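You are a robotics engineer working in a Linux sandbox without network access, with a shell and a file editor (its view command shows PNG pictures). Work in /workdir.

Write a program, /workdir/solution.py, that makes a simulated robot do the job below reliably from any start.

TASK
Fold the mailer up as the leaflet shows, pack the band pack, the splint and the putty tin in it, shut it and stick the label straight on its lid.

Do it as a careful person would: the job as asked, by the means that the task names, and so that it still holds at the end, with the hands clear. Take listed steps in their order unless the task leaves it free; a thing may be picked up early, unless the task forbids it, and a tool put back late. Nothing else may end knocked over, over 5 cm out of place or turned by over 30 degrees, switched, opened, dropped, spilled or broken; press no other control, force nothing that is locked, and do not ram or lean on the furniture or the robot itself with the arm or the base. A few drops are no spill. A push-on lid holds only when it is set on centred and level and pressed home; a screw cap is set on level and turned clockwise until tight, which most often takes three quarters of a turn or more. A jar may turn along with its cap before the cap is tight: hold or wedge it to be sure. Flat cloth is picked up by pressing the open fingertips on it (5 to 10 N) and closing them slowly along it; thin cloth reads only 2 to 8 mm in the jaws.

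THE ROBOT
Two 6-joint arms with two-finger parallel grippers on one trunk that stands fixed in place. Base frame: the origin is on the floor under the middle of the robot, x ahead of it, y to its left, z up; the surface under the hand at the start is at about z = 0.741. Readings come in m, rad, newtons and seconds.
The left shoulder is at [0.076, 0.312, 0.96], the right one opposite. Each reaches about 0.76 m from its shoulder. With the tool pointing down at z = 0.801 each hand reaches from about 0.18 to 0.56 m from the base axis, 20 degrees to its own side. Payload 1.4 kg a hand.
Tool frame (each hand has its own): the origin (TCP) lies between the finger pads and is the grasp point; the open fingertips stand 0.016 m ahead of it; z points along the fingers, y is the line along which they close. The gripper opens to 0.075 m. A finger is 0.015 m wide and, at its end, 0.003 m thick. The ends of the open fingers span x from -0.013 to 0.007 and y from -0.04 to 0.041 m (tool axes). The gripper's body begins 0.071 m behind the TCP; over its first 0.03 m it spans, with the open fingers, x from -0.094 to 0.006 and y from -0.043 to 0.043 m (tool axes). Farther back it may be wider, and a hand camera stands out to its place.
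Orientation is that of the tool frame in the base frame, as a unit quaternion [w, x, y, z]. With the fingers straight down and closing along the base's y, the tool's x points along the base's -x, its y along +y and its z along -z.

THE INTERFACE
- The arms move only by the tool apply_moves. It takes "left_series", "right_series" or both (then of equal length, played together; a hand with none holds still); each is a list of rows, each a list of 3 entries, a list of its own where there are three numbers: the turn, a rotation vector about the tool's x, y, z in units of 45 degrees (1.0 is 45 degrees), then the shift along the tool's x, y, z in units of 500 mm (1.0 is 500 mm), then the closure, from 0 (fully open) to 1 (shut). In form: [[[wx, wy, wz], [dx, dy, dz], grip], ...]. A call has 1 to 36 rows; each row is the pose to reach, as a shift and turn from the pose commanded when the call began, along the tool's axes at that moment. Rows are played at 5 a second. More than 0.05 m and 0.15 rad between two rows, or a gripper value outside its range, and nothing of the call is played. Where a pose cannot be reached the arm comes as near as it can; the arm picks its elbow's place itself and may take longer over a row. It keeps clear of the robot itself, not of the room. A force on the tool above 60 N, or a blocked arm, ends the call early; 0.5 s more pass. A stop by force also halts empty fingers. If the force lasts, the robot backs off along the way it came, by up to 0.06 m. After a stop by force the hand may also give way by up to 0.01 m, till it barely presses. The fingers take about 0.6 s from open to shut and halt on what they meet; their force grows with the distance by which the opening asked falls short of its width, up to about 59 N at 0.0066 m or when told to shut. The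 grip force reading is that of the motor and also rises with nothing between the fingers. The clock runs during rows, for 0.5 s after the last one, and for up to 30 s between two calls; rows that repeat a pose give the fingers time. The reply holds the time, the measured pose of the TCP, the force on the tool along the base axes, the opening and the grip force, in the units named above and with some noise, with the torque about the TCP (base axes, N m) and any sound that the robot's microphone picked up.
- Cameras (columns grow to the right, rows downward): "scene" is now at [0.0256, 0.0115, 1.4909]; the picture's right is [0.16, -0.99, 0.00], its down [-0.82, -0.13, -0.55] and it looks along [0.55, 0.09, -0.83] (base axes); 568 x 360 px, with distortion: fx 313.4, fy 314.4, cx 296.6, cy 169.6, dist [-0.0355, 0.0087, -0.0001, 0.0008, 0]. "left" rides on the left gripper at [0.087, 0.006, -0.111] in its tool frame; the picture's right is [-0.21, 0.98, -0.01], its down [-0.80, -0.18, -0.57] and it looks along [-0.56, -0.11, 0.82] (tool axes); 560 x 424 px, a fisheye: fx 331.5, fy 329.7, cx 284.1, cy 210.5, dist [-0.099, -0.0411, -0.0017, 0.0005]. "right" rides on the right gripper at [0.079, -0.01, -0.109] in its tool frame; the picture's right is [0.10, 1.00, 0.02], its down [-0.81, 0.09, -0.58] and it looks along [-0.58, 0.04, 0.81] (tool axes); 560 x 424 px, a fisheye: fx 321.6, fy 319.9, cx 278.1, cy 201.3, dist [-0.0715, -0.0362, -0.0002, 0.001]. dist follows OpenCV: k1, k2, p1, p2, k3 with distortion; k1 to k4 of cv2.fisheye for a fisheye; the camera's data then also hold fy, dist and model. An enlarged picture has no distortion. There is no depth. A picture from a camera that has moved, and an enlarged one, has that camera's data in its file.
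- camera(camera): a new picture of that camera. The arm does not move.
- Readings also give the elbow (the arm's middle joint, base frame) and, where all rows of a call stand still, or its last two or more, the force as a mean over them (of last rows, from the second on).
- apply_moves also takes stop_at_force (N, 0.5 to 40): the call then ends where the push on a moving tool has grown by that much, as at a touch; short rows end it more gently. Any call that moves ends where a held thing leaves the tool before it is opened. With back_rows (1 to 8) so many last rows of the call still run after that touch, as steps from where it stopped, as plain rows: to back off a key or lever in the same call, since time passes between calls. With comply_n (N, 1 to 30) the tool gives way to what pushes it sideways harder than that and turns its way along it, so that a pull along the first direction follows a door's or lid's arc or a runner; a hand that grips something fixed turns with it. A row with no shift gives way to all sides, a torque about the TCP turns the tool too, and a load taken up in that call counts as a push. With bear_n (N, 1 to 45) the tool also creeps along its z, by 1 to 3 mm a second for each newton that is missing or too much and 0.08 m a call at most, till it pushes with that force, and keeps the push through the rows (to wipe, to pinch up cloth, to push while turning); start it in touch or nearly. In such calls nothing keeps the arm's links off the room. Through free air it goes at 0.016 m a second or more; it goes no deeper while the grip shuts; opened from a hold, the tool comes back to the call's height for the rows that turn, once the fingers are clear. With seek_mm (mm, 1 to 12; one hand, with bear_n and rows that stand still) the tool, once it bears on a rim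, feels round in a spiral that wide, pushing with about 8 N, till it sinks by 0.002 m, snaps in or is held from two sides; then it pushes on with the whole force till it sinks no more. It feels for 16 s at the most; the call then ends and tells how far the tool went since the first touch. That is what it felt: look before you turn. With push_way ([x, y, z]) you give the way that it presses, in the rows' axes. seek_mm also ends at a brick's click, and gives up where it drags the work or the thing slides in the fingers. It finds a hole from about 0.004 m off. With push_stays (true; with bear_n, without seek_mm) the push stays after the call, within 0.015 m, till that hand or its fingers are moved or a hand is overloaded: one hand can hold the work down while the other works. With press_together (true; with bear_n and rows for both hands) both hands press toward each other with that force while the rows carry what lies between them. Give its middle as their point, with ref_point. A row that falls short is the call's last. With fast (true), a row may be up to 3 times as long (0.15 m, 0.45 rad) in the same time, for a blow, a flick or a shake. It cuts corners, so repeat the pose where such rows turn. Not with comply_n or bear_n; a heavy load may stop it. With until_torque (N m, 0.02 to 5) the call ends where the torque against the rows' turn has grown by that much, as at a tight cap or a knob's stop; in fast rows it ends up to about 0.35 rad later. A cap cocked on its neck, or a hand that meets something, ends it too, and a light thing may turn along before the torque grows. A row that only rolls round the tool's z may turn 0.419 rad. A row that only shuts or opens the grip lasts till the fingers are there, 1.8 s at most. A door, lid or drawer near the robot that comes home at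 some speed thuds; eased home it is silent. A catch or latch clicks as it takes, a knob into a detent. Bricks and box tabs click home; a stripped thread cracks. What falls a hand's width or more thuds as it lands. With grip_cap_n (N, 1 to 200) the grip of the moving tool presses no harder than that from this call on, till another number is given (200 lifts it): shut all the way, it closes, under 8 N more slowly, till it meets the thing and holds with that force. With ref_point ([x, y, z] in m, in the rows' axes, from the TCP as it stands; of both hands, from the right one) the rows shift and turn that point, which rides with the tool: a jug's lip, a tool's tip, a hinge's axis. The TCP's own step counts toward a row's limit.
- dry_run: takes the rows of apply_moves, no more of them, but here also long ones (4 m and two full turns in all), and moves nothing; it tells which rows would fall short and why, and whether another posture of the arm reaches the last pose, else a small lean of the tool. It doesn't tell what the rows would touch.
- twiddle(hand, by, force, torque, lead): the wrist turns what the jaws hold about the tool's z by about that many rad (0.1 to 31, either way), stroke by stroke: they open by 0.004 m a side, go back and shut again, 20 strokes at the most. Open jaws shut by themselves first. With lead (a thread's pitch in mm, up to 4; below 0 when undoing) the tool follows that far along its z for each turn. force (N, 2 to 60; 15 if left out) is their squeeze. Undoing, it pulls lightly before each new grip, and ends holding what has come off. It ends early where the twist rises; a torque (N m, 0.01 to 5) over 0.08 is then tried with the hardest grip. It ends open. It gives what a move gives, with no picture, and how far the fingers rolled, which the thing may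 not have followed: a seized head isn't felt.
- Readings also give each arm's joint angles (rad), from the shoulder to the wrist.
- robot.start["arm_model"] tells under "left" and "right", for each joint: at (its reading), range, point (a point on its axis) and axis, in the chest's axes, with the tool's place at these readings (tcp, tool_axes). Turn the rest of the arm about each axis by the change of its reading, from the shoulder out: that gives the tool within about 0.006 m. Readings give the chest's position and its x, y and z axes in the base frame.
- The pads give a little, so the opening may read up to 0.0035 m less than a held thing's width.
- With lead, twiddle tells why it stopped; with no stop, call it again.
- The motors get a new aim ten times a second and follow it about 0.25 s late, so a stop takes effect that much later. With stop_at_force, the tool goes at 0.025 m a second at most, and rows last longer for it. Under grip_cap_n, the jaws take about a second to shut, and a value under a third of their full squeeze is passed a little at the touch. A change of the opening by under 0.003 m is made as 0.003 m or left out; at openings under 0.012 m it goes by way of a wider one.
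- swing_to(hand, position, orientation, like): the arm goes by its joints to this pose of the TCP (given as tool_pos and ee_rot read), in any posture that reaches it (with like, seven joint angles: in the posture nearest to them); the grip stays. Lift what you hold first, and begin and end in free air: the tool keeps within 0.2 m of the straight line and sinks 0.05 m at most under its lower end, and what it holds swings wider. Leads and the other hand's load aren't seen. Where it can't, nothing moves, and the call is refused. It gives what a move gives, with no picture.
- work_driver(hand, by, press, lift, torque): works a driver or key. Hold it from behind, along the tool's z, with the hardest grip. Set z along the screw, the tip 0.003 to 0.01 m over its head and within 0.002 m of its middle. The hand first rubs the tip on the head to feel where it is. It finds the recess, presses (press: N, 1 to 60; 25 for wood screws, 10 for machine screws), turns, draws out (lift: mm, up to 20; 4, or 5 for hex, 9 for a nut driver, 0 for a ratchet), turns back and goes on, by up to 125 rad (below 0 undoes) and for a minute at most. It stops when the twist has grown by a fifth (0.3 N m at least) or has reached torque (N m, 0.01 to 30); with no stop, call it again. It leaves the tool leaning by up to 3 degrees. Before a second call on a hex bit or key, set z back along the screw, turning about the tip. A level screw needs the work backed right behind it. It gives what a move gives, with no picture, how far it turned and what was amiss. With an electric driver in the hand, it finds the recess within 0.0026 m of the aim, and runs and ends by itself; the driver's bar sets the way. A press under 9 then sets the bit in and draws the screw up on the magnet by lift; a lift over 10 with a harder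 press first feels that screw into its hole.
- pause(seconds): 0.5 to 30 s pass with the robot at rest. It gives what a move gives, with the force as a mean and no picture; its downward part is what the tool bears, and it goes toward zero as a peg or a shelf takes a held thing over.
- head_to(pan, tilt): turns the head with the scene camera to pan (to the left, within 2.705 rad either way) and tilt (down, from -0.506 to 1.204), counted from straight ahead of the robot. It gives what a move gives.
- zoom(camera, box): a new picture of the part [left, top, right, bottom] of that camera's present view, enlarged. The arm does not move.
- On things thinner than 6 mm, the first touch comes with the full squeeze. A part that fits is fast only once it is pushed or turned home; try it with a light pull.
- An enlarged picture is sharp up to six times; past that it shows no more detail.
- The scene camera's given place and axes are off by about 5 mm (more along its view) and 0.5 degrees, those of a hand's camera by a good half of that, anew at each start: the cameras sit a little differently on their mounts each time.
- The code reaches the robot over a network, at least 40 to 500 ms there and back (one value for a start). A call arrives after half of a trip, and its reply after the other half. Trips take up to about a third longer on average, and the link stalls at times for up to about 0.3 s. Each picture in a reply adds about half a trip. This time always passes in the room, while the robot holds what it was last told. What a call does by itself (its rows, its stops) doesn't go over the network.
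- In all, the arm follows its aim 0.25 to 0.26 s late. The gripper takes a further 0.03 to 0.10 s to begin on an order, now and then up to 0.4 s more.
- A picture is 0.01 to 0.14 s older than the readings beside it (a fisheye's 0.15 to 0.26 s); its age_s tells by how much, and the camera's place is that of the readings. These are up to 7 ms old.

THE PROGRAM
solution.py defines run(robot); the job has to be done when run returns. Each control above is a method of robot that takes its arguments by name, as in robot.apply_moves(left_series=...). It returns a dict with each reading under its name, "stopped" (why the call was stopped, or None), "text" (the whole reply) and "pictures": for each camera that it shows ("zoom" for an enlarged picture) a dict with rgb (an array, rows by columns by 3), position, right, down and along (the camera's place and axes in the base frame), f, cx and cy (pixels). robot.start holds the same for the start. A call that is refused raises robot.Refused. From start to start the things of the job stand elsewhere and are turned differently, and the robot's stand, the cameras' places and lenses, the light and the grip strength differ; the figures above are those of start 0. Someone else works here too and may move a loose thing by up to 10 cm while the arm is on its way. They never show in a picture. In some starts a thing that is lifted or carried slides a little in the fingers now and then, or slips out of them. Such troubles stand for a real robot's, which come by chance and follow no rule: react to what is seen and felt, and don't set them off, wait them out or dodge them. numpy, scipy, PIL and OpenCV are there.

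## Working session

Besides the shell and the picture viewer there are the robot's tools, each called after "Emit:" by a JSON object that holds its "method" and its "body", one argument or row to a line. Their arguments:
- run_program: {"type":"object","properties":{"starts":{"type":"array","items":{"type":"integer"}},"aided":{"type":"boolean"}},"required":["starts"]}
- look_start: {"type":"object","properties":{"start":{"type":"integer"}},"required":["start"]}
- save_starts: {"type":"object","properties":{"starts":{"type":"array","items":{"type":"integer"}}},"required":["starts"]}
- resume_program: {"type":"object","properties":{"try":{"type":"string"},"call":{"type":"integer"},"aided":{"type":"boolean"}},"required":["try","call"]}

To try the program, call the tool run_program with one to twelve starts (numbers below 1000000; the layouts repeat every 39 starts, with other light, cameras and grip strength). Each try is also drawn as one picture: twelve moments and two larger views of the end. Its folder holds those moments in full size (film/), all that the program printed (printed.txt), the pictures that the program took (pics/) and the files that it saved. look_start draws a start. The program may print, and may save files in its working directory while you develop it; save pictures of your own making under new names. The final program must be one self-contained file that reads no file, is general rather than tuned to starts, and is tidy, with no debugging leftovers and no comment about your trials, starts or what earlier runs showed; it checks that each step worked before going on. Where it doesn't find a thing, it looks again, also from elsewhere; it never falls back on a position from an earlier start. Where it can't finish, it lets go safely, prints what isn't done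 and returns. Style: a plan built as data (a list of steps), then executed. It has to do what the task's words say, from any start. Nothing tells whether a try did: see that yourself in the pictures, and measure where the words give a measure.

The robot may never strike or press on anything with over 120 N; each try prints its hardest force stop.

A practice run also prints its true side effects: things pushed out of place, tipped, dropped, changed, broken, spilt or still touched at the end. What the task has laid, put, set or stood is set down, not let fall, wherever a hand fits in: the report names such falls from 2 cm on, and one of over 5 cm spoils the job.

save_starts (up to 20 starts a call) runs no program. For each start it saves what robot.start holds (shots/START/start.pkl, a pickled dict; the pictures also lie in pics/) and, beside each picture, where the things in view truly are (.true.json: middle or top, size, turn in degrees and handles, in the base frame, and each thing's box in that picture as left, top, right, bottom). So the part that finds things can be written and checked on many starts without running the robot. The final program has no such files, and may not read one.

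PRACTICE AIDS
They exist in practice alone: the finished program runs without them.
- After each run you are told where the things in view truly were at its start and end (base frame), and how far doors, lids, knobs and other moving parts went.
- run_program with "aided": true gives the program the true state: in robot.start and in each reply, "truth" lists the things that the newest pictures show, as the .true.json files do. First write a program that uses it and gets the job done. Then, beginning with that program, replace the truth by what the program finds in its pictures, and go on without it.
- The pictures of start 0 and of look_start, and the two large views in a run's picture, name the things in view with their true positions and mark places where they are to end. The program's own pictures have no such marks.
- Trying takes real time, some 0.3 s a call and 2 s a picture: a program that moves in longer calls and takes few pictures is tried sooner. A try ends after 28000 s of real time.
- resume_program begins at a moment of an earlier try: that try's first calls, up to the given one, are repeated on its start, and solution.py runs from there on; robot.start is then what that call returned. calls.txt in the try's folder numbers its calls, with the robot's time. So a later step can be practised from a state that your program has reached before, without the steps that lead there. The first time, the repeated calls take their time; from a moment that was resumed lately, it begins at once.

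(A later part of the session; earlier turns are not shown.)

Emit:
{"method": "resume_program", "body": {
  "try": "181_start2017",
  "call": 79,
  "aided": true
}}

```text
start 2017: the program ran to its end; ended at 180 s after 39 calls; force stops 0; side effects: none; picture: runs/182_start2017/film.png
truly, at the start (base frame, m): mailer middle [0.375, 0.031, 0.751], turned -97.0 degrees; band pack middle [0.611, 0.394, 0.758], turned -15.0 degrees; mailer inside top [0.379, 0.031, 0.752], turned -97.0 degrees; splint middle [0.452, 0.428, 0.759], turned -172.0 degrees; putty tin middle [0.455, -0.217, 0.759], turned -42.0 degrees; label middle [0.629, -0.185, 0.824], turned -84.0 degrees; mailer left inner wall middle [0.399, 0.234, 0.751], turned to 0.0 degrees (shut 90.0, open 0.0); mailer left wall top middle [0.395, 0.2, 0.751], turned to 0.0 degrees (shut 90.0, open 0.0); mailer left outer wall middle [0.391, 0.165, 0.751], turned to 0.0 degrees (shut 90.0, open 0.0); mailer left front ear middle [0.299, 0.169, 0.751], turned to -0.0 degrees (shut 90.0, open 0.0); mailer left back ear middle [0.481, 0.147, 0.751], turned to 0.0 degrees (shut 90.0, open 0.0); mailer front wall middle [0.283, 0.042, 0.751], turned to 0.0 degrees (shut 90.0, open 0.0); mailer left lid wing middle [0.573, 0.123, 0.751], turned to 0.0 degrees (shut 90.0, open 0.0); mailer right inner wall middle [0.35, -0.172, 0.751], turned to 0.0 degrees (shut 90.0, open 0.0); mailer back wall middle [0.467, 0.02, 0.751], turned to -0.0 degrees (shut 90.0, open 0.0); mailer right wall top middle [0.354, -0.138, 0.751], turned to 0.0 degrees (shut 90.0, open 0.0)
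truly, at the end (base frame, m): mailer middle [0.387, 0.017, 0.751], turned -96.0 degrees; band pack middle [0.611, 0.394, 0.758], turned -15.0 degrees; mailer inside top [0.39, 0.016, 0.752], turned -96.0 degrees; splint middle [0.4, 0.082, 0.762], turned 175.0 degrees; putty tin middle [0.455, -0.217, 0.759], turned -42.0 degrees; label middle [0.629, -0.185, 0.824], turned -84.0 degrees; mailer left inner wall middle [0.408, 0.22, 0.751], turned to -0.0 degrees (shut 90.0, open 0.0); mailer right inner wall middle [0.365, -0.186, 0.751], turned to 0.0 degrees (shut 90.0, open 0.0); mailer left wall top middle [0.404, 0.185, 0.751], turned to -0.0 degrees (shut 90.0, open 0.0); mailer left front ear middle [0.309, 0.153, 0.751], turned to 0.0 degrees (shut 90.0, open 0.0); mailer right wall top middle [0.369, -0.152, 0.751], turned to 0.0 degrees (shut 90.0, open 0.0); mailer left outer wall middle [0.401, 0.151, 0.751], turned to 0.0 degrees (shut 90.0, open 0.0); mailer right outer wall middle [0.372, -0.118, 0.751], turned to 0.0 degrees (shut 90.0, open 0.0); mailer right front ear middle [0.282, -0.1, 0.751], turned to 0.0 degrees (shut 90.0, open 0.0); mailer right back ear middle [0.464, -0.12, 0.751], turned to 0.0 degrees (shut 90.0, open 0.0)
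truly, parts that move: mailer left inner wall turns from 90 (shut) to 0 (open) degrees: 0 at the start, 0 to 0 on the way, -0 at the end; mailer left wall top turns from 90 (shut) to 0 (open) degrees: 0 at the start, 0 to 0 on the way, -0 at the end; mailer left outer wall turns from 90 (shut) to 0 (open) degrees: 0 at the start, 0 to 0 on the way, 0 at the end; mailer left front ear turns from 90 (shut) to 0 (open) degrees: -0 at the start, -0 to -0 on the way, 0 at the end; mailer left back ear turns from 90 (shut) to 0 (open) degrees: 0 at the start, 0 to 0 on the way, 0 at the end; mailer front wall turns from 90 (shut) to 0 (open) degrees: 0 at the start, 0 to 0 on the way, 0 at the end; mailer left lid wing turns from 90 (shut) to 0 (open) degrees: 0 at the start, 0 to 0 on the way, 0 at the end; mailer right inner wall turns from 90 (shut) to 0 (open) degrees: 0 at the start, 0 to 0 on the way, 0 at the end
```

```bash
cd /workdir; cut -c1-170 runs/182_start2017/log.txt
```

```text
  SEEN [114s] [373 27 755] -97 err[-2 -4] 0.1 c[95] 0s |
  CARRY splint [450 423 755] 8 to [386 96 758] -7
room 0.2134395439421013 [-70 6 3] -89
[-6 -5 -4 -6 5 4 0 5 -7]
   MOVED mailer [150s] [3 -4 0] 0 
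   MOVED splint [150s] [3 -5 0] 0 
after 4 [-66 9 3] -89 [0.378, 0.027, 0.751]
room 3.973831765232859 [-66 9 3] -89
[-4 -6 -4 -8 4 3 0 5 -7]
   MOVED mailer [163s] [4 -6 0] 1 
   MOVED splint [163s] [4 -7 0] 1 
after 2.5 [-59 14 3] -88 [0.382, 0.021, 0.751]
room 10.734855752784526 [-59 14 3] -88
[-6 -5 -4 -6 5 4 0 5 -7]
   MOVED mailer [176s] [5 -4 0] 0 
   MOVED splint [176s] [4 -6 0] 0 
after 6 [-54 18 3] 92 [0.387, 0.017, 0.751]
```

```bash
cd /workdir && python3 - <<'E'
import sys;sys.path.insert(0,'/workdir/tools')
from ed import *
sub('pack.py','''    way = -np.sign(top[0]) * (16 - wing_room(bench, name)) * EX
    return [touch(top + share * way + high * EZ, EZ, near(2, (0, 0.5, -1), 25), force=-press * EZ,
                  without=tuple(ITEMS), speed=0.04, swing=5)
''','''    inward, way = -np.sign(top[0]) * EX, 22 - wing_room(bench, name)
    return [touch(top + share * (way * inward - 4 * EY) + high * EZ, EZ, near(2, (0, 0.5, -1), 25), speed=0.04,
                  force=press * (0.5 * share * inward - EZ), without=tuple(ITEMS), swing=5)
''','''def draw_in(bench, attempt, name):
    hand = "left" if (inverse(bench.mailer) @ bench.items[name].place)[0, 3] < 0 else "right"
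    stroke = bench.plan(hand, drawing_in(bench, name))
    with contextlib.suppress(Trouble):
        clamp_front(bench, stroke)
''','''def draw_in(bench, attempt, name):
    """The other hand stands on the table at the box's far side, as this would else slide along."""
    side = np.sign((inverse(bench.mailer) @ bench.items[name].place)[0, 3])
    stroke = bench.plan("left" if side < 0 else "right", drawing_in(bench, name))
    bench.hold([(-side * 112, y) for y in (0, -10)], stroke, press=8, height=0)
''')
E
cat > exp/nud.py <<'E'

def go(b):
    find_mailer(b);n='splint';find_item(b,n)
    carry(b,n,plan_carrying(b,n,[turned(level(-0.07,0.005,CARD,0),90)],14,40));b.step_back();b.achieved.add(n);glance_into_box(b)
    for k in range(2):
        log('room',wing_room(b,n),pstr(inverse(b.mailer)@b.items[n].place))
        draw_in(b,0,n)
    log('room',wing_room(b,n),pstr(inverse(b.mailer)@b.items[n].place))
E
sh r.sh 181_start2017 79 nud; sh p.sh <<'E'
S.WHY[0]=0
for run in (2017,2013,2040,2015,2020,2021):
  b=rsnap(f'181_start{run}',"bend the lid's",0)
  for h,a in b.arms.items(): a.read=a.told=a.sent=a.to_read(PARKED[h]);a.closure=1.0
  for name in CARTONS:
    i=b.items[name];sg=np.sign((inverse(b.mailer)@i.place)[0,3])
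    b.put(name,replace(i,place=pose(None,b.mailer[:3,0]*sg*.014)@i.place));hand='left' if sg<0 else 'right'
    try:
        s=b.plan(hand,drawing_in(b,name));T=b.pinning([(-sg*112,y) for y in (0,-10)],s,press=8,height=0);L=inverse(b.mailer)@T
        n=len(b.room(OTHER[hand]).route(PARKED[OTHER[hand]],pose(None,.02*EZ)@T,1,b.random))
        print(run,name,hand,apply(L,TIP)*1e3,L[:3,2]*9,L[:3,0]*9,n,len(b.room(hand,other=(T,1.)).route(PARKED[hand],s.poses[0],1,b.random)))
    except Trouble as e: print(run,name,e)
E
```

```text
2017 band pack right [-112 -0 2] [5 2 -7] [4 -8 1] 2 3
2017 splint left [112 -0 2] [-5 2 -7] [-4 -8 1] 2 3
2013 band pack left [112 0 2] [-5 2 -7] [-4 -8 1] 2 3
2013 splint right [-112 0 2] [5 2 -7] [4 -8 1] 2 3
2040 band pack left [112 -0 2] [-5 2 -7] [-4 -8 1] 2 3
2040 splint right [-112 -0 2] [5 2 -7] [4 -8 1] 2 3
2015 band pack right [-112 -0 2] [5 2 -7] [4 -8 1] 2 3
2015 splint left [112 -0 2] [-5 2 -7] [-4 -8 1] 3 3
2020 band pack left [112 -0 2] [-5 2 -7] [-4 -8 1] 3 3
2020 splint right [-112 -0 2] [5 2 -7] [4 -8 1] 2 3
2021 band pack left [112 -0 2] [-5 2 -7] [-4 -8 1] 2 3
2021 splint right [-112 -0 2] [5 2 -7] [4 -8 1] 2 3
```

Emit:
{"method": "resume_program", "body": {
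  "try": "181_start2017",
  "call": 79
}}

```text
start 2017: the program ran to its end; ended at 189 s after 44 calls; force stops 0; side effects: none; picture: runs/183_start2017/film.png
truly, at the start (base frame, m): mailer middle [0.375, 0.031, 0.751], turned -97.0 degrees; band pack middle [0.611, 0.394, 0.758], turned -15.0 degrees; mailer inside top [0.379, 0.031, 0.752], turned -97.0 degrees; splint middle [0.452, 0.428, 0.759], turned -172.0 degrees; putty tin middle [0.455, -0.217, 0.759], turned -42.0 degrees; label middle [0.629, -0.185, 0.824], turned -84.0 degrees; mailer left inner wall middle [0.399, 0.234, 0.751], turned to 0.0 degrees (shut 90.0, open 0.0); mailer left wall top middle [0.395, 0.2, 0.751], turned to 0.0 degrees (shut 90.0, open 0.0); mailer left outer wall middle [0.391, 0.165, 0.751], turned to 0.0 degrees (shut 90.0, open 0.0); mailer left front ear middle [0.299, 0.169, 0.751], turned to -0.0 degrees (shut 90.0, open 0.0); mailer left back ear middle [0.481, 0.147, 0.751], turned to 0.0 degrees (shut 90.0, open 0.0); mailer front wall middle [0.283, 0.042, 0.751], turned to 0.0 degrees (shut 90.0, open 0.0); mailer left lid wing middle [0.573, 0.123, 0.751], turned to 0.0 degrees (shut 90.0, open 0.0); mailer right inner wall middle [0.35, -0.172, 0.751], turned to 0.0 degrees (shut 90.0, open 0.0); mailer back wall middle [0.467, 0.02, 0.751], turned to -0.0 degrees (shut 90.0, open 0.0); mailer right wall top middle [0.354, -0.138, 0.751], turned to 0.0 degrees (shut 90.0, open 0.0)
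truly, at the end (base frame, m): mailer middle [0.375, 0.031, 0.751], turned -97.0 degrees; band pack middle [0.611, 0.394, 0.758], turned -15.0 degrees; mailer inside top [0.379, 0.031, 0.752], turned -97.0 degrees; splint middle [0.388, 0.083, 0.762], turned 175.0 degrees; putty tin middle [0.455, -0.217, 0.759], turned -42.0 degrees; label middle [0.629, -0.185, 0.824], turned -84.0 degrees; mailer left inner wall middle [0.399, 0.234, 0.751], turned to -0.0 degrees (shut 90.0, open 0.0); mailer left wall top middle [0.395, 0.2, 0.751], turned to -0.0 degrees (shut 90.0, open 0.0); mailer right inner wall middle [0.35, -0.172, 0.751], turned to -0.0 degrees (shut 90.0, open 0.0); mailer left front ear middle [0.299, 0.169, 0.751], turned to 0.0 degrees (shut 90.0, open 0.0); mailer left outer wall middle [0.391, 0.165, 0.751], turned to 0.0 degrees (shut 90.0, open 0.0); mailer right wall top middle [0.354, -0.138, 0.751], turned to 0.0 degrees (shut 90.0, open 0.0); mailer right outer wall middle [0.358, -0.103, 0.751], turned to -0.0 degrees (shut 90.0, open 0.0); mailer right front ear middle [0.268, -0.084, 0.751], turned to 0.0 degrees (shut 90.0, open 0.0); mailer left back ear middle [0.481, 0.146, 0.751], turned to 0.0 degrees (shut 90.0, open 0.0)
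truly, parts that move: mailer left inner wall turns from 90 (shut) to 0 (open) degrees: 0 at the start, 0 to 0 on the way, -0 at the end; mailer left wall top turns from 90 (shut) to 0 (open) degrees: 0 at the start, 0 to 0 on the way, -0 at the end; mailer left outer wall turns from 90 (shut) to 0 (open) degrees: 0 at the start, 0 to 0 on the way, 0 at the end; mailer left front ear turns from 90 (shut) to 0 (open) degrees: -0 at the start, -0 to -0 on the way, 0 at the end; mailer left back ear turns from 90 (shut) to 0 (open) degrees: 0 at the start, 0 to 0 on the way, 0 at the end; mailer front wall turns from 90 (shut) to 0 (open) degrees: 0 at the start, 0 to 0 on the way, 0 at the end; mailer left lid wing turns from 90 (shut) to 0 (open) degrees: 0 at the start, 0 to 0 on the way, 0 at the end; mailer right inner wall turns from 90 (shut) to 0 (open) degrees: 0 at the start, 0 to 0 on the way, -0 at the end
```

```bash
cd /workdir; cut -c1-170 runs/183_start2017/log.txt; sh b.sh clean; python3 - <<'E'
exec(open('/workdir/tmp/lv.py').read())
import pickle
run='181_start2017';S=pickle.load(open(f'/workdir/runs/{run}/snaps.pkl','rb'));s=[x for x in S if x['call']==469][0];M=s['bench']['mailer']
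for n in (501,521):
  v=load(run,n);v.pose=v.given@s['correction']
  for name in CARTONS:
    spot=next(spot_item(v,name,M[2,3]),None)
    i=spot is not None and fit_item(v,name,spot,M[2,3]+CARD,s['bench']['table_hue'])
    print(n,name,i and ((inverse(M)@i.place)[:3,3]*1e3,round(yaw_of(inverse(M)@i.place)/DEG),i.size*1e3,91-np.abs(apply(inverse(M)@i.place,rim_of(i.size)[0])[:,0]).max()/MM))
E
```

```text
  SEEN [114s] [373 27 755] -97  c[95] 0s |
  CARRY splint [450 423 755] 8 to [386 96 758] -7
room -1.0314014391088762 [-71 5 3] -89
  SEEN [164s] [373 27 755] -97  c[95] 0s |
room 14.840103758854383 [-55 6 3] -88
  SEEN [188s] [373 27 755] -97  c[95] 0s |
room 16.6763540872104 [-53 7 3] -88
501 band pack (array([50, 5, 3]), 91, array([83, 49, 19]), np.float64(15.570540387782358))
501 splint (array([-56, 3, 3]), 87, array([76, 45, 19]), np.float64(10.50277372478115))
521 band pack (array([55, 5, 3]), 92, array([83, 49, 19]), np.float64(9.516279864253818))
521 splint (array([-72, 11, 3]), -95, array([65, 39, 17]), np.float64(-3.0426656163859462))
```

```bash
cd /workdir && python3 - <<'E'
import sys;sys.path.insert(0,'/workdir/tools')
from ed import *
sub('plan.py','5, -math.inf, AS_IT_LIES','4, -math.inf, AS_IT_LIES')
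E
cat >> exp/tf.py <<'E'
def item_near(bench,name,spot):
    i=bench.items[name];x=(inverse(bench.mailer)@i.place)[0,3];log('  GLANCE',name,round(x*1e3))
    if name=='splint': bench.put(name,replace(i,place=pose(None,bench.mailer[:3,0]*np.sign(x)*(.014 if TIN not in bench.achieved else -.014))@i.place))
E
sh b.sh tf; timeout 300 sh f.sh 23 1; for n in 23 1; do grep -E "GLANCE|STEP.*(pack|draw)|PRINT|CRASH|END" tmp/f$n/log.txt | cut -c1-150; done; sh b.sh clean; cp -r src old/src_184; awk 'length>120' solution.py | wc -l; python3 -m pyflakes solution.py 2>&1 | head; grep -nE "open\(|pickle|imwrite|log\(" solution.py | head; head -24 solution.py
```

```text
STEP [755s #307] pack the band pack (0) cpu 89
STEP [781s #324] pack the splint (0) cpu 90
  GLANCE band pack -53
STEP [809s #341] pack the putty tin (0) cpu 91
  GLANCE band pack -53
  GLANCE splint 55
STEP [834s #357] draw the splint clear of the lid's wing (0) cpu 92
  GLANCE band pack -53
  GLANCE splint 69
END [1168s #492] real 121 cpu 114
PRINT Done.
STEP [716s #288] pack the band pack (0) cpu 83
STEP [745s #304] pack the splint (0) cpu 84
  GLANCE band pack -54
STEP [770s #321] pack the putty tin (0) cpu 84
  GLANCE band pack -54
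  GLANCE splint 58
STEP [796s #338] draw the splint clear of the lid's wing (0) cpu 87
  GLANCE band pack -54
  GLANCE splint 72
END [1172s #492] real 114 cpu 107
PRINT Done.
0
python3.13: No module named pyflakes
663:    return np.log(rgb + 6) @ np.array([(1, 0, 1 / 3), (-1, 1, 1 / 3), (0, -1, 1 / 3)], np.float32)
import contextlib
import copy
import math
import re
from collections import Counter
from dataclasses import dataclass, field, replace
from functools import partial
from itertools import combinations, product
from typing import Callable

import cv2
import numpy as np
from scipy.ndimage import binary_fill_holes, minimum_filter1d
from scipy.optimize import least_squares
from scipy.sparse.csgraph import dijkstra
from scipy.spatial.transform import Rotation

MM = 0.001
DEG = math.pi / 180
EX, EY, EZ = np.eye(3)
HANDS = ("left", "right")
OTHER = {"left": "right", "right": "left"}
SIDE = {"left": -1, "right": 1}
```

Emit:
{"method": "run_program", "body": {
  "starts": [2022,2023,2024,2025,2026,2027,2028,2029,2030,2031,2032,2033]
}}

```text
start 2022: the program ran to its end; ended at 1771 s after 653 calls; force stops 0; side effects: none; picture: runs/184_start2022/film.png
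truly, at the start (base frame, m): mailer middle [0.432, 0.038, 0.736], turned -68.0 degrees; band pack middle [0.357, -0.244, 0.744], turned -30.0 degrees; mailer inside top [0.436, 0.039, 0.738], turned -68.0 degrees; putty tin middle [0.503, 0.366, 0.744], turned -48.0 degrees; label middle [0.548, -0.302, 0.81], turned -54.0 degrees; mailer left front ear middle [0.3, 0.123, 0.736], turned to -0.0 degrees (shut 90.0, open 0.0); mailer left wall top middle [0.37, 0.196, 0.736], turned to 0.0 degrees (shut 90.0, open 0.0); mailer left outer wall middle [0.383, 0.163, 0.736], turned to 0.0 degrees (shut 90.0, open 0.0); mailer left inner wall middle [0.357, 0.228, 0.736], turned to 0.0 degrees (shut 90.0, open 0.0); mailer front wall middle [0.346, 0.004, 0.736], turned to 0.0 degrees (shut 90.0, open 0.0); mailer left back ear middle [0.471, 0.19, 0.736], turned to 0.0 degrees (shut 90.0, open 0.0); mailer right front ear middle [0.394, -0.114, 0.736], turned to -0.0 degrees (shut 90.0, open 0.0); mailer back wall middle [0.519, 0.072, 0.736], turned to -0.0 degrees (shut 90.0, open 0.0); mailer right outer wall middle [0.482, -0.088, 0.736], turned to 0.0 degrees (shut 90.0, open 0.0); mailer left lid wing middle [0.562, 0.213, 0.736], turned to 0.0 degrees (shut 90.0, open 0.0); mailer right wall top middle [0.495, -0.12, 0.736], turned to 0.0 degrees (shut 90.0, open 0.0)
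truly, at the end (base frame, m): mailer middle [0.433, 0.047, 0.736], turned -92.0 degrees; putty tin middle [0.441, 0.044, 0.747], turned -48.0 degrees; label middle [0.428, 0.034, 0.798], turned -90.0 degrees; mailer left wall top middle [0.436, 0.148, 0.8], turned to 80.4 degrees (shut 90.0, open 0.0); mailer left front ear middle [0.402, 0.149, 0.767], turned to 89.5 degrees (shut 90.0, open 0.0); label feeder middle [0.577, -0.281, 0.772], turned -54.0 degrees; mailer left outer wall middle [0.436, 0.151, 0.768], turned to 89.6 degrees (shut 90.0, open 0.0); mailer left inner wall middle [0.436, 0.144, 0.769], turned to 98.9 degrees (shut 90.0, open 0.0); mailer left lid wing middle [0.436, 0.14, 0.773], turned to 89.1 degrees (shut 90.0, open 0.0)
truly, parts that move: mailer left front ear turns from 90 (shut) to 0 (open) degrees: -0 at the start, -37.7 to 145.3 on the way, 89.5 at the end; mailer left wall top turns from 90 (shut) to 0 (open) degrees: 0 at the start, 0 to 80.7 on the way, 80.4 at the end; mailer left outer wall turns from 90 (shut) to 0 (open) degrees: 0 at the start, 0 to 91.5 on the way, 89.6 at the end; mailer left inner wall turns from 90 (shut) to 0 (open) degrees: 0 at the start, 0 to 110.3 on the way, 98.9 at the end; mailer front wall turns from 90 (shut) to 0 (open) degrees: 0 at the start, 0 to 151.3 on the way, 89.2 at the end; mailer left back ear turns from 90 (shut) to 0 (open) degrees: 0 at the start, -23.4 to 145 on the way, 89.6 at the end; mailer right front ear turns from 90 (shut) to 0 (open) degrees: -0 at the start, -46 to 148.7 on the way, 89.5 at the end; mailer back wall turns from 90 (shut) to 0 (open) degrees: -0 at the start, -1.2 to 144.7 on the way, 91.1 at the end
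Done.

start 2023: the program ran to its end; ended at 1462 s after 609 calls; force stops 0; side effects: none; picture: runs/184_start2023/film.png
truly, at the start (base frame, m): mailer middle [0.444, 0.024, 0.741], turned -97.0 degrees; band pack middle [0.633, 0.272, 0.748], turned -140.0 degrees; mailer inside top [0.448, 0.023, 0.742], turned -97.0 degrees; splint middle [0.422, 0.38, 0.748], turned -152.0 degrees; putty tin middle [0.465, -0.258, 0.749], turned 168.0 degrees; label middle [0.592, -0.274, 0.814], turned -65.0 degrees; mailer left front ear middle [0.368, 0.161, 0.741], turned to -0.0 degrees (shut 90.0, open 0.0); mailer front wall middle [0.351, 0.035, 0.741], turned to 0.0 degrees (shut 90.0, open 0.0); mailer left outer wall middle [0.46, 0.158, 0.741], turned to 0.0 degrees (shut 90.0, open 0.0); mailer left wall top middle [0.464, 0.192, 0.741], turned to 0.0 degrees (shut 90.0, open 0.0); mailer left inner wall middle [0.468, 0.226, 0.741], turned to 0.0 degrees (shut 90.0, open 0.0); mailer right front ear middle [0.337, -0.092, 0.741], turned to -0.0 degrees (shut 90.0, open 0.0); mailer left back ear middle [0.55, 0.139, 0.741], turned to 0.0 degrees (shut 90.0, open 0.0); mailer right outer wall middle [0.427, -0.11, 0.741], turned to 0.0 degrees (shut 90.0, open 0.0); mailer back wall middle [0.536, 0.012, 0.741], turned to -0.0 degrees (shut 90.0, open 0.0); mailer right wall top middle [0.423, -0.145, 0.741], turned to 0.0 degrees (shut 90.0, open 0.0)
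truly, at the end (base frame, m): mailer middle [0.41, 0.039, 0.741], turned -93.0 degrees; splint middle [0.425, 0.096, 0.751], turned 178.0 degrees; label middle [0.408, 0.021, 0.803], turned -91.0 degrees; mailer left wall top middle [0.415, 0.139, 0.804], turned to 79.3 degrees (shut 90.0, open 0.0); mailer left front ear middle [0.381, 0.141, 0.771], turned to 89.6 degrees (shut 90.0, open 0.0); mailer left outer wall middle [0.415, 0.142, 0.773], turned to 89.7 degrees (shut 90.0, open 0.0); mailer left inner wall middle [0.415, 0.135, 0.774], turned to 99.9 degrees (shut 90.0, open 0.0); mailer left lid wing middle [0.415, 0.131, 0.778], turned to 89.1 degrees (shut 90.0, open 0.0)
truly, parts that move: mailer left front ear turns from 90 (shut) to 0 (open) degrees: -0 at the start, -54.8 to 146 on the way, 89.6 at the end; mailer front wall turns from 90 (shut) to 0 (open) degrees: 0 at the start, 0 to 155.5 on the way, 89.2 at the end; mailer left outer wall turns from 90 (shut) to 0 (open) degrees: 0 at the start, -0.1 to 90.7 on the way, 89.7 at the end; mailer left wall top turns from 90 (shut) to 0 (open) degrees: 0 at the start, 0 to 79.5 on the way, 79.3 at the end; mailer left inner wall turns from 90 (shut) to 0 (open) degrees: 0 at the start, 0 to 110.4 on the way, 99.9 at the end; mailer right front ear turns from 90 (shut) to 0 (open) degrees: -0 at the start, -54.8 to 144.1 on the way, 89.5 at the end; mailer left back ear turns from 90 (shut) to 0 (open) degrees: 0 at the start, -42.1 to 144.6 on the way, 89.6 at the end; mailer right outer wall turns from 90 (shut) to 0 (open) degrees: 0 at the start, -2.4 to 90.5 on the way, 89.6 at the end
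Done.

start 2024: the program ran to its end; ended at 1535 s after 675 calls; force stops 0; side effects: none; picture: runs/184_start2024/film.png
truly, at the start (base frame, m): mailer middle [0.382, 0.074, 0.747], turned -114.0 degrees; band pack middle [0.654, 0.239, 0.755], turned 97.0 degrees; mailer inside top [0.386, 0.073, 0.749], turned -114.0 degrees; splint middle [0.414, -0.237, 0.754], turned -155.0 degrees; putty tin middle [0.582, 0.186, 0.756], turned -17.0 degrees; label middle [0.622, -0.3, 0.821], turned -93.0 degrees; mailer right wall top middle [0.314, -0.082, 0.747], turned to 0.0 degrees (shut 90.0, open 0.0); mailer right inner wall middle [0.301, -0.113, 0.747], turned to 0.0 degrees (shut 90.0, open 0.0); mailer right outer wall middle [0.328, -0.05, 0.747], turned to 0.0 degrees (shut 90.0, open 0.0); mailer right back ear middle [0.415, -0.079, 0.747], turned to 0.0 degrees (shut 90.0, open 0.0); mailer right front ear middle [0.247, -0.006, 0.747], turned to -0.0 degrees (shut 90.0, open 0.0); mailer right lid wing middle [0.506, -0.106, 0.747], turned to 0.0 degrees (shut 90.0, open 0.0); mailer back wall middle [0.468, 0.037, 0.747], turned to -0.0 degrees (shut 90.0, open 0.0); mailer front wall middle [0.297, 0.111, 0.747], turned to 0.0 degrees (shut 90.0, open 0.0); mailer left front ear middle [0.349, 0.228, 0.747], turned to -0.0 degrees (shut 90.0, open 0.0); mailer lid middle [0.551, 0.001, 0.747], turned to -0.0 degrees (shut 90.0, open 0.0)
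truly, at the end (base frame, m): mailer middle [0.423, 0.043, 0.747], turned -92.0 degrees; putty tin middle [0.434, 0.045, 0.759], turned -15.0 degrees; label middle [0.421, 0.026, 0.81], turned -91.0 degrees; mailer left wall top middle [0.426, 0.143, 0.811], turned to 79.3 degrees (shut 90.0, open 0.0); mailer left front ear middle [0.392, 0.144, 0.778], turned to 89.6 degrees (shut 90.0, open 0.0); mailer left outer wall middle [0.426, 0.146, 0.779], turned to 89.7 degrees (shut 90.0, open 0.0); mailer left inner wall middle [0.426, 0.139, 0.781], turned to 99.9 degrees (shut 90.0, open 0.0); mailer left lid wing middle [0.426, 0.135, 0.785], turned to 89.1 degrees (shut 90.0, open 0.0)
truly, parts that move: mailer right wall top turns from 90 (shut) to 0 (open) degrees: 0 at the start, 0 to 86.6 on the way, 80.6 at the end; mailer right inner wall turns from 90 (shut) to 0 (open) degrees: 0 at the start, 0 to 109.9 on the way, 98.6 at the end; mailer right outer wall turns from 90 (shut) to 0 (open) degrees: 0 at the start, -0.1 to 91 on the way, 89.6 at the end; mailer right back ear turns from 90 (shut) to 0 (open) degrees: 0 at the start, -45.4 to 143.6 on the way, 89.6 at the end; mailer right front ear turns from 90 (shut) to 0 (open) degrees: -0 at the start, -60.3 to 146 on the way, 89.5 at the end; mailer right lid wing turns from 90 (shut) to 0 (open) degrees: 0 at the start, -2.1 to 144.5 on the way, 89.1 at the end; mailer back wall turns from 90 (shut) to 0 (open) degrees: -0 at the start, -0.8 to 152.1 on the way, 91.2 at the end; mailer front wall turns from 90 (shut) to 0 (open) degrees: 0 at the start, 0 to 157 on the way, 89.2 at the end
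Could not pack the band pack: the band pack has been moved.
Done.

start 2025: the program ran to its end; ended at 1533 s after 637 calls; force stops 0; side effects: none; picture: runs/184_start2025/film.png
truly, at the start (base frame, m): mailer middle [0.251, 0.193, 0.741], turned -87.0 degrees; band pack middle [0.294, 0.49, 0.749], turned -100.0 degrees; mailer inside top [0.255, 0.193, 0.743], turned -87.0 degrees; splint middle [0.447, 0.411, 0.748], turned -45.0 degrees; putty tin middle [0.335, -0.196, 0.749], turned -45.0 degrees; label middle [0.511, -0.182, 0.815], turned -110.0 degrees; mailer left back ear middle [0.335, 0.326, 0.741], turned to 0.0 degrees (shut 90.0, open 0.0); mailer left lid wing middle [0.429, 0.319, 0.741], turned to 0.0 degrees (shut 90.0, open 0.0); mailer right inner wall middle [0.263, -0.011, 0.741], turned to 0.0 degrees (shut 90.0, open 0.0); mailer right wall top middle [0.261, 0.024, 0.741], turned to 0.0 degrees (shut 90.0, open 0.0); mailer left outer wall middle [0.243, 0.328, 0.741], turned to 0.0 degrees (shut 90.0, open 0.0); mailer left wall top middle [0.241, 0.363, 0.741], turned to 0.0 degrees (shut 90.0, open 0.0); mailer right outer wall middle [0.259, 0.058, 0.741], turned to 0.0 degrees (shut 90.0, open 0.0); mailer left inner wall middle [0.239, 0.397, 0.741], turned to 0.0 degrees (shut 90.0, open 0.0); mailer back wall middle [0.344, 0.199, 0.741], turned to -0.0 degrees (shut 90.0, open 0.0); mailer lid middle [0.435, 0.204, 0.741], turned to -0.0 degrees (shut 90.0, open 0.0)
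truly, at the end (base frame, m): mailer middle [0.4, 0.067, 0.741], turned -92.0 degrees; splint middle [0.402, 0.125, 0.751], turned -2.0 degrees; label middle [0.398, 0.05, 0.804], turned -92.0 degrees; mailer left wall top middle [0.403, 0.167, 0.805], turned to 79.4 degrees (shut 90.0, open 0.0); mailer left front ear middle [0.368, 0.168, 0.772], turned to 89.6 degrees (shut 90.0, open 0.0); mailer left outer wall middle [0.403, 0.171, 0.773], turned to 89.7 degrees (shut 90.0, open 0.0); mailer left inner wall middle [0.403, 0.164, 0.775], turned to 99.9 degrees (shut 90.0, open 0.0); mailer left lid wing middle [0.403, 0.16, 0.779], turned to 89.1 degrees (shut 90.0, open 0.0); label feeder middle [0.546, -0.195, 0.777], turned -110.0 degrees; mailer front wall middle [0.338, 0.069, 0.773], turned to 89.4 degrees (shut 90.0, open 0.0); mailer leaflet middle [0.685, 0.497, 0.873], turned -83.0 degrees; mailer lid middle [0.4, 0.067, 0.802], turned to 91.3 degrees (shut 90.0, open 0.0); mailer tuck flap middle [0.341, 0.069, 0.772], turned to 88.2 degrees (shut 90.0, open 0.0)
truly, parts that move: mailer left back ear turns from 90 (shut) to 0 (open) degrees: 0 at the start, -41.4 to 140 on the way, 89.6 at the end; mailer left lid wing turns from 90 (shut) to 0 (open) degrees: 0 at the start, 0 to 146.8 on the way, 89.1 at the end; mailer right inner wall turns from 90 (shut) to 0 (open) degrees: 0 at the start, 0 to 109.4 on the way, 99.5 at the end; mailer right wall top turns from 90 (shut) to 0 (open) degrees: 0 at the start, 0 to 79.7 on the way, 79.7 at the end; mailer left outer wall turns from 90 (shut) to 0 (open) degrees: 0 at the start, 0 to 91.2 on the way, 89.7 at the end; mailer left wall top turns from 90 (shut) to 0 (open) degrees: 0 at the start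, 0 to 79.5 on the way, 79.4 at the end; mailer right outer wall turns from 90 (shut) to 0 (open) degrees: 0 at the start, -2.1 to 91 on the way, 89.7 at the end; mailer left inner wall turns from 90 (shut) to 0 (open) degrees: 0 at the start, 0 to 109.4 on the way, 99.9 at the end
Done.

start 2026: the program ran to its end; ended at 1517 s after 664 calls; force stops 0; side effects: none; picture: runs/184_start2026/film.png
truly, at the start (base frame, m): mailer middle [0.316, -0.009, 0.733], turned -89.0 degrees; band pack middle [0.467, 0.331, 0.74], turned 160.0 degrees; mailer inside top [0.32, -0.009, 0.734], turned -89.0 degrees; splint middle [0.394, -0.319, 0.741], turned -84.0 degrees; putty tin middle [0.553, 0.192, 0.741], turned 74.0 degrees; label middle [0.547, -0.219, 0.806], turned -81.0 degrees; mailer left wall top middle [0.312, 0.16, 0.733], turned to 0.0 degrees (shut 90.0, open 0.0); mailer left inner wall middle [0.311, 0.195, 0.733], turned to 0.0 degrees (shut 90.0, open 0.0); mailer left outer wall middle [0.313, 0.125, 0.733], turned to 0.0 degrees (shut 90.0, open 0.0); mailer left back ear middle [0.405, 0.12, 0.733], turned to 0.0 degrees (shut 90.0, open 0.0); mailer left front ear middle [0.221, 0.116, 0.733], turned to -0.0 degrees (shut 90.0, open 0.0); mailer left lid wing middle [0.499, 0.11, 0.733], turned to 0.0 degrees (shut 90.0, open 0.0); mailer back wall middle [0.409, -0.007, 0.733], turned to -0.0 degrees (shut 90.0, open 0.0); mailer front wall middle [0.223, -0.012, 0.733], turned to 0.0 degrees (shut 90.0, open 0.0); mailer lid middle [0.501, -0.005, 0.733], turned to -0.0 degrees (shut 90.0, open 0.0); mailer tuck flap middle [0.588, -0.003, 0.733], turned to -0.0 degrees (shut 90.0, open 0.0)
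truly, at the end (base frame, m): mailer middle [0.401, 0.084, 0.733], turned -93.0 degrees; putty tin middle [0.407, 0.084, 0.744], turned 79.0 degrees; label middle [0.402, 0.067, 0.795], turned -92.0 degrees; mailer left wall top middle [0.405, 0.184, 0.797], turned to 80.4 degrees (shut 90.0, open 0.0); mailer left front ear middle [0.371, 0.186, 0.764], turned to 89.5 degrees (shut 90.0, open 0.0); mailer left outer wall middle [0.405, 0.188, 0.765], turned to 89.6 degrees (shut 90.0, open 0.0); mailer left inner wall middle [0.405, 0.181, 0.766], turned to 98.9 degrees (shut 90.0, open 0.0); mailer left lid wing middle [0.405, 0.176, 0.77], turned to 89.1 degrees (shut 90.0, open 0.0); mailer front wall middle [0.339, 0.087, 0.764], turned to 89.2 degrees (shut 90.0, open 0.0); mailer tuck flap middle [0.342, 0.087, 0.763], turned to 88.5 degrees (shut 90.0, open 0.0); mailer lid middle [0.401, 0.084, 0.794], turned to 91.1 degrees (shut 90.0, open 0.0)
truly, parts that move: mailer left wall top turns from 90 (shut) to 0 (open) degrees: 0 at the start, 0 to 80.5 on the way, 80.4 at the end; mailer left inner wall turns from 90 (shut) to 0 (open) degrees: 0 at the start, 0 to 106.1 on the way, 98.9 at the end; mailer left outer wall turns from 90 (shut) to 0 (open) degrees: 0 at the start, 0 to 91.6 on the way, 89.6 at the end; mailer left back ear turns from 90 (shut) to 0 (open) degrees: 0 at the start, -24.5 to 141.5 on the way, 89.5 at the end; mailer left front ear turns from 90 (shut) to 0 (open) degrees: -0 at the start, -19.9 to 148.8 on the way, 89.5 at the end; mailer left lid wing turns from 90 (shut) to 0 (open) degrees: 0 at the start, 0 to 146.7 on the way, 89.1 at the end; mailer back wall turns from 90 (shut) to 0 (open) degrees: -0 at the start,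 -1.5 to 147.8 on the way, 91.2 at the end; mailer front wall turns from 90 (shut) to 0 (open) degrees: 0 at the start, 0 to 145.3 on the way, 89.2 at the end
Could not pack the splint: the splint is not between the fingers.
Done.

start 2027: the program ran to its end; ended at 1528 s after 643 calls; force stops 0; side effects: none; picture: runs/184_start2027/film.png
truly, at the start (base frame, m): mailer middle [0.43, 0.056, 0.749], turned -93.0 degrees; band pack middle [0.501, 0.329, 0.757], turned -116.0 degrees; mailer inside top [0.434, 0.055, 0.751], turned -93.0 degrees; splint middle [0.403, 0.406, 0.757], turned 78.0 degrees; putty tin middle [0.348, -0.229, 0.757], turned 0.0 degrees; label middle [0.521, -0.179, 0.823], turned -122.0 degrees; mailer left front ear middle [0.345, 0.187, 0.749], turned to -0.0 degrees (shut 90.0, open 0.0); mailer right front ear middle [0.332, -0.067, 0.749], turned to -0.0 degrees (shut 90.0, open 0.0); mailer left outer wall middle [0.437, 0.19, 0.749], turned to 0.0 degrees (shut 90.0, open 0.0); mailer left wall top middle [0.439, 0.225, 0.749], turned to 0.0 degrees (shut 90.0, open 0.0); mailer left inner wall middle [0.441, 0.26, 0.749], turned to 0.0 degrees (shut 90.0, open 0.0); mailer right wall top middle [0.422, -0.114, 0.749], turned to 0.0 degrees (shut 90.0, open 0.0); mailer right inner wall middle [0.42, -0.148, 0.749], turned to 0.0 degrees (shut 90.0, open 0.0); mailer right outer wall middle [0.424, -0.079, 0.749], turned to 0.0 degrees (shut 90.0, open 0.0); mailer front wall middle [0.338, 0.06, 0.749], turned to 0.0 degrees (shut 90.0, open 0.0); mailer left back ear middle [0.528, 0.178, 0.749], turned to 0.0 degrees (shut 90.0, open 0.0)
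truly, at the end (base frame, m): mailer middle [0.402, 0.051, 0.749], turned -95.0 degrees; splint middle [0.412, 0.107, 0.76], turned -4.0 degrees; label middle [0.4, 0.035, 0.811], turned -94.0 degrees; mailer left wall top middle [0.41, 0.151, 0.813], turned to 79.6 degrees (shut 90.0, open 0.0); mailer left front ear middle [0.376, 0.154, 0.78], turned to 89.6 degrees (shut 90.0, open 0.0); mailer left outer wall middle [0.41, 0.155, 0.781], turned to 89.7 degrees (shut 90.0, open 0.0); mailer left inner wall middle [0.41, 0.148, 0.782], turned to 99.7 degrees (shut 90.0, open 0.0); mailer left lid wing middle [0.41, 0.144, 0.786], turned to 89.1 degrees (shut 90.0, open 0.0); label feeder middle [0.553, -0.198, 0.785], turned -122.0 degrees; mailer leaflet middle [0.687, 0.425, 0.88], turned -86.0 degrees; mailer right wall top middle [0.394, -0.048, 0.813], turned to 80.0 degrees (shut 90.0, open 0.0)
truly, parts that move: mailer left front ear turns from 90 (shut) to 0 (open) degrees: -0 at the start, -56.8 to 145 on the way, 89.6 at the end; mailer right front ear turns from 90 (shut) to 0 (open) degrees: -0 at the start, -56.8 to 148.5 on the way, 89.5 at the end; mailer left outer wall turns from 90 (shut) to 0 (open) degrees: 0 at the start, -0.3 to 90.7 on the way, 89.7 at the end; mailer left wall top turns from 90 (shut) to 0 (open) degrees: 0 at the start, 0 to 85.6 on the way, 79.6 at the end; mailer left inner wall turns from 90 (shut) to 0 (open) degrees: 0 at the start, 0 to 111.6 on the way, 99.7 at the end; mailer right wall top turns from 90 (shut) to 0 (open) degrees: 0 at the start, -0.1 to 91.4 on the way, 80 at the end; mailer right inner wall turns from 90 (shut) to 0 (open) degrees: 0 at the start, 0 to 110.6 on the way, 99.2 at the end; mailer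 right outer wall turns from 90 (shut) to 0 (open) degrees: 0 at the start, -2.1 to 90.7 on the way, 89.6 at the end
Done.

start 2028: the program ran to its end; ended at 1574 s after 591 calls; force stops 0; side effects: kit band broken; picture: runs/184_start2028/film.png
truly, at the start (base frame, m): mailer middle [0.407, -0.006, 0.742], turned -87.0 degrees; band pack middle [0.591, 0.289, 0.75], turned 86.0 degrees; mailer inside top [0.411, -0.006, 0.744], turned -87.0 degrees; splint middle [0.506, 0.372, 0.75], turned -136.0 degrees; putty tin middle [0.495, -0.28, 0.751], turned 84.0 degrees; label middle [0.784, -0.195, 0.816], turned -46.0 degrees; mailer right front ear middle [0.322, -0.139, 0.742], turned to -0.0 degrees (shut 90.0, open 0.0); mailer front wall middle [0.314, -0.011, 0.742], turned to 0.0 degrees (shut 90.0, open 0.0); mailer right outer wall middle [0.414, -0.141, 0.742], turned to 0.0 degrees (shut 90.0, open 0.0); mailer right wall top middle [0.416, -0.176, 0.742], turned to 0.0 degrees (shut 90.0, open 0.0); mailer right inner wall middle [0.418, -0.21, 0.742], turned to 0.0 degrees (shut 90.0, open 0.0); mailer right back ear middle [0.505, -0.129, 0.742], turned to 0.0 degrees (shut 90.0, open 0.0); mailer back wall middle [0.5, -0.002, 0.742], turned to -0.0 degrees (shut 90.0, open 0.0); mailer left front ear middle [0.309, 0.116, 0.742], turned to -0.0 degrees (shut 90.0, open 0.0); mailer left outer wall middle [0.4, 0.128, 0.742], turned to 0.0 degrees (shut 90.0, open 0.0); mailer right lid wing middle [0.598, -0.112, 0.742], turned to 0.0 degrees (shut 90.0, open 0.0)
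truly, at the end (base frame, m): mailer middle [0.417, 0.042, 0.742], turned -86.0 degrees; splint middle [0.421, 0.101, 0.753], turned -177.0 degrees; label middle [0.416, 0.03, 0.805], turned -84.0 degrees; mailer left wall top middle [0.41, 0.142, 0.806], turned to 80.4 degrees (shut 90.0, open 0.0); mailer left front ear middle [0.376, 0.139, 0.773], turned to 89.5 degrees (shut 90.0, open 0.0); mailer left outer wall middle [0.41, 0.145, 0.774], turned to 89.6 degrees (shut 90.0, open 0.0); mailer left inner wall middle [0.41, 0.138, 0.775], turned to 98.8 degrees (shut 90.0, open 0.0); mailer left lid wing middle [0.411, 0.134, 0.78], turned to 89.1 degrees (shut 90.0, open 0.0)
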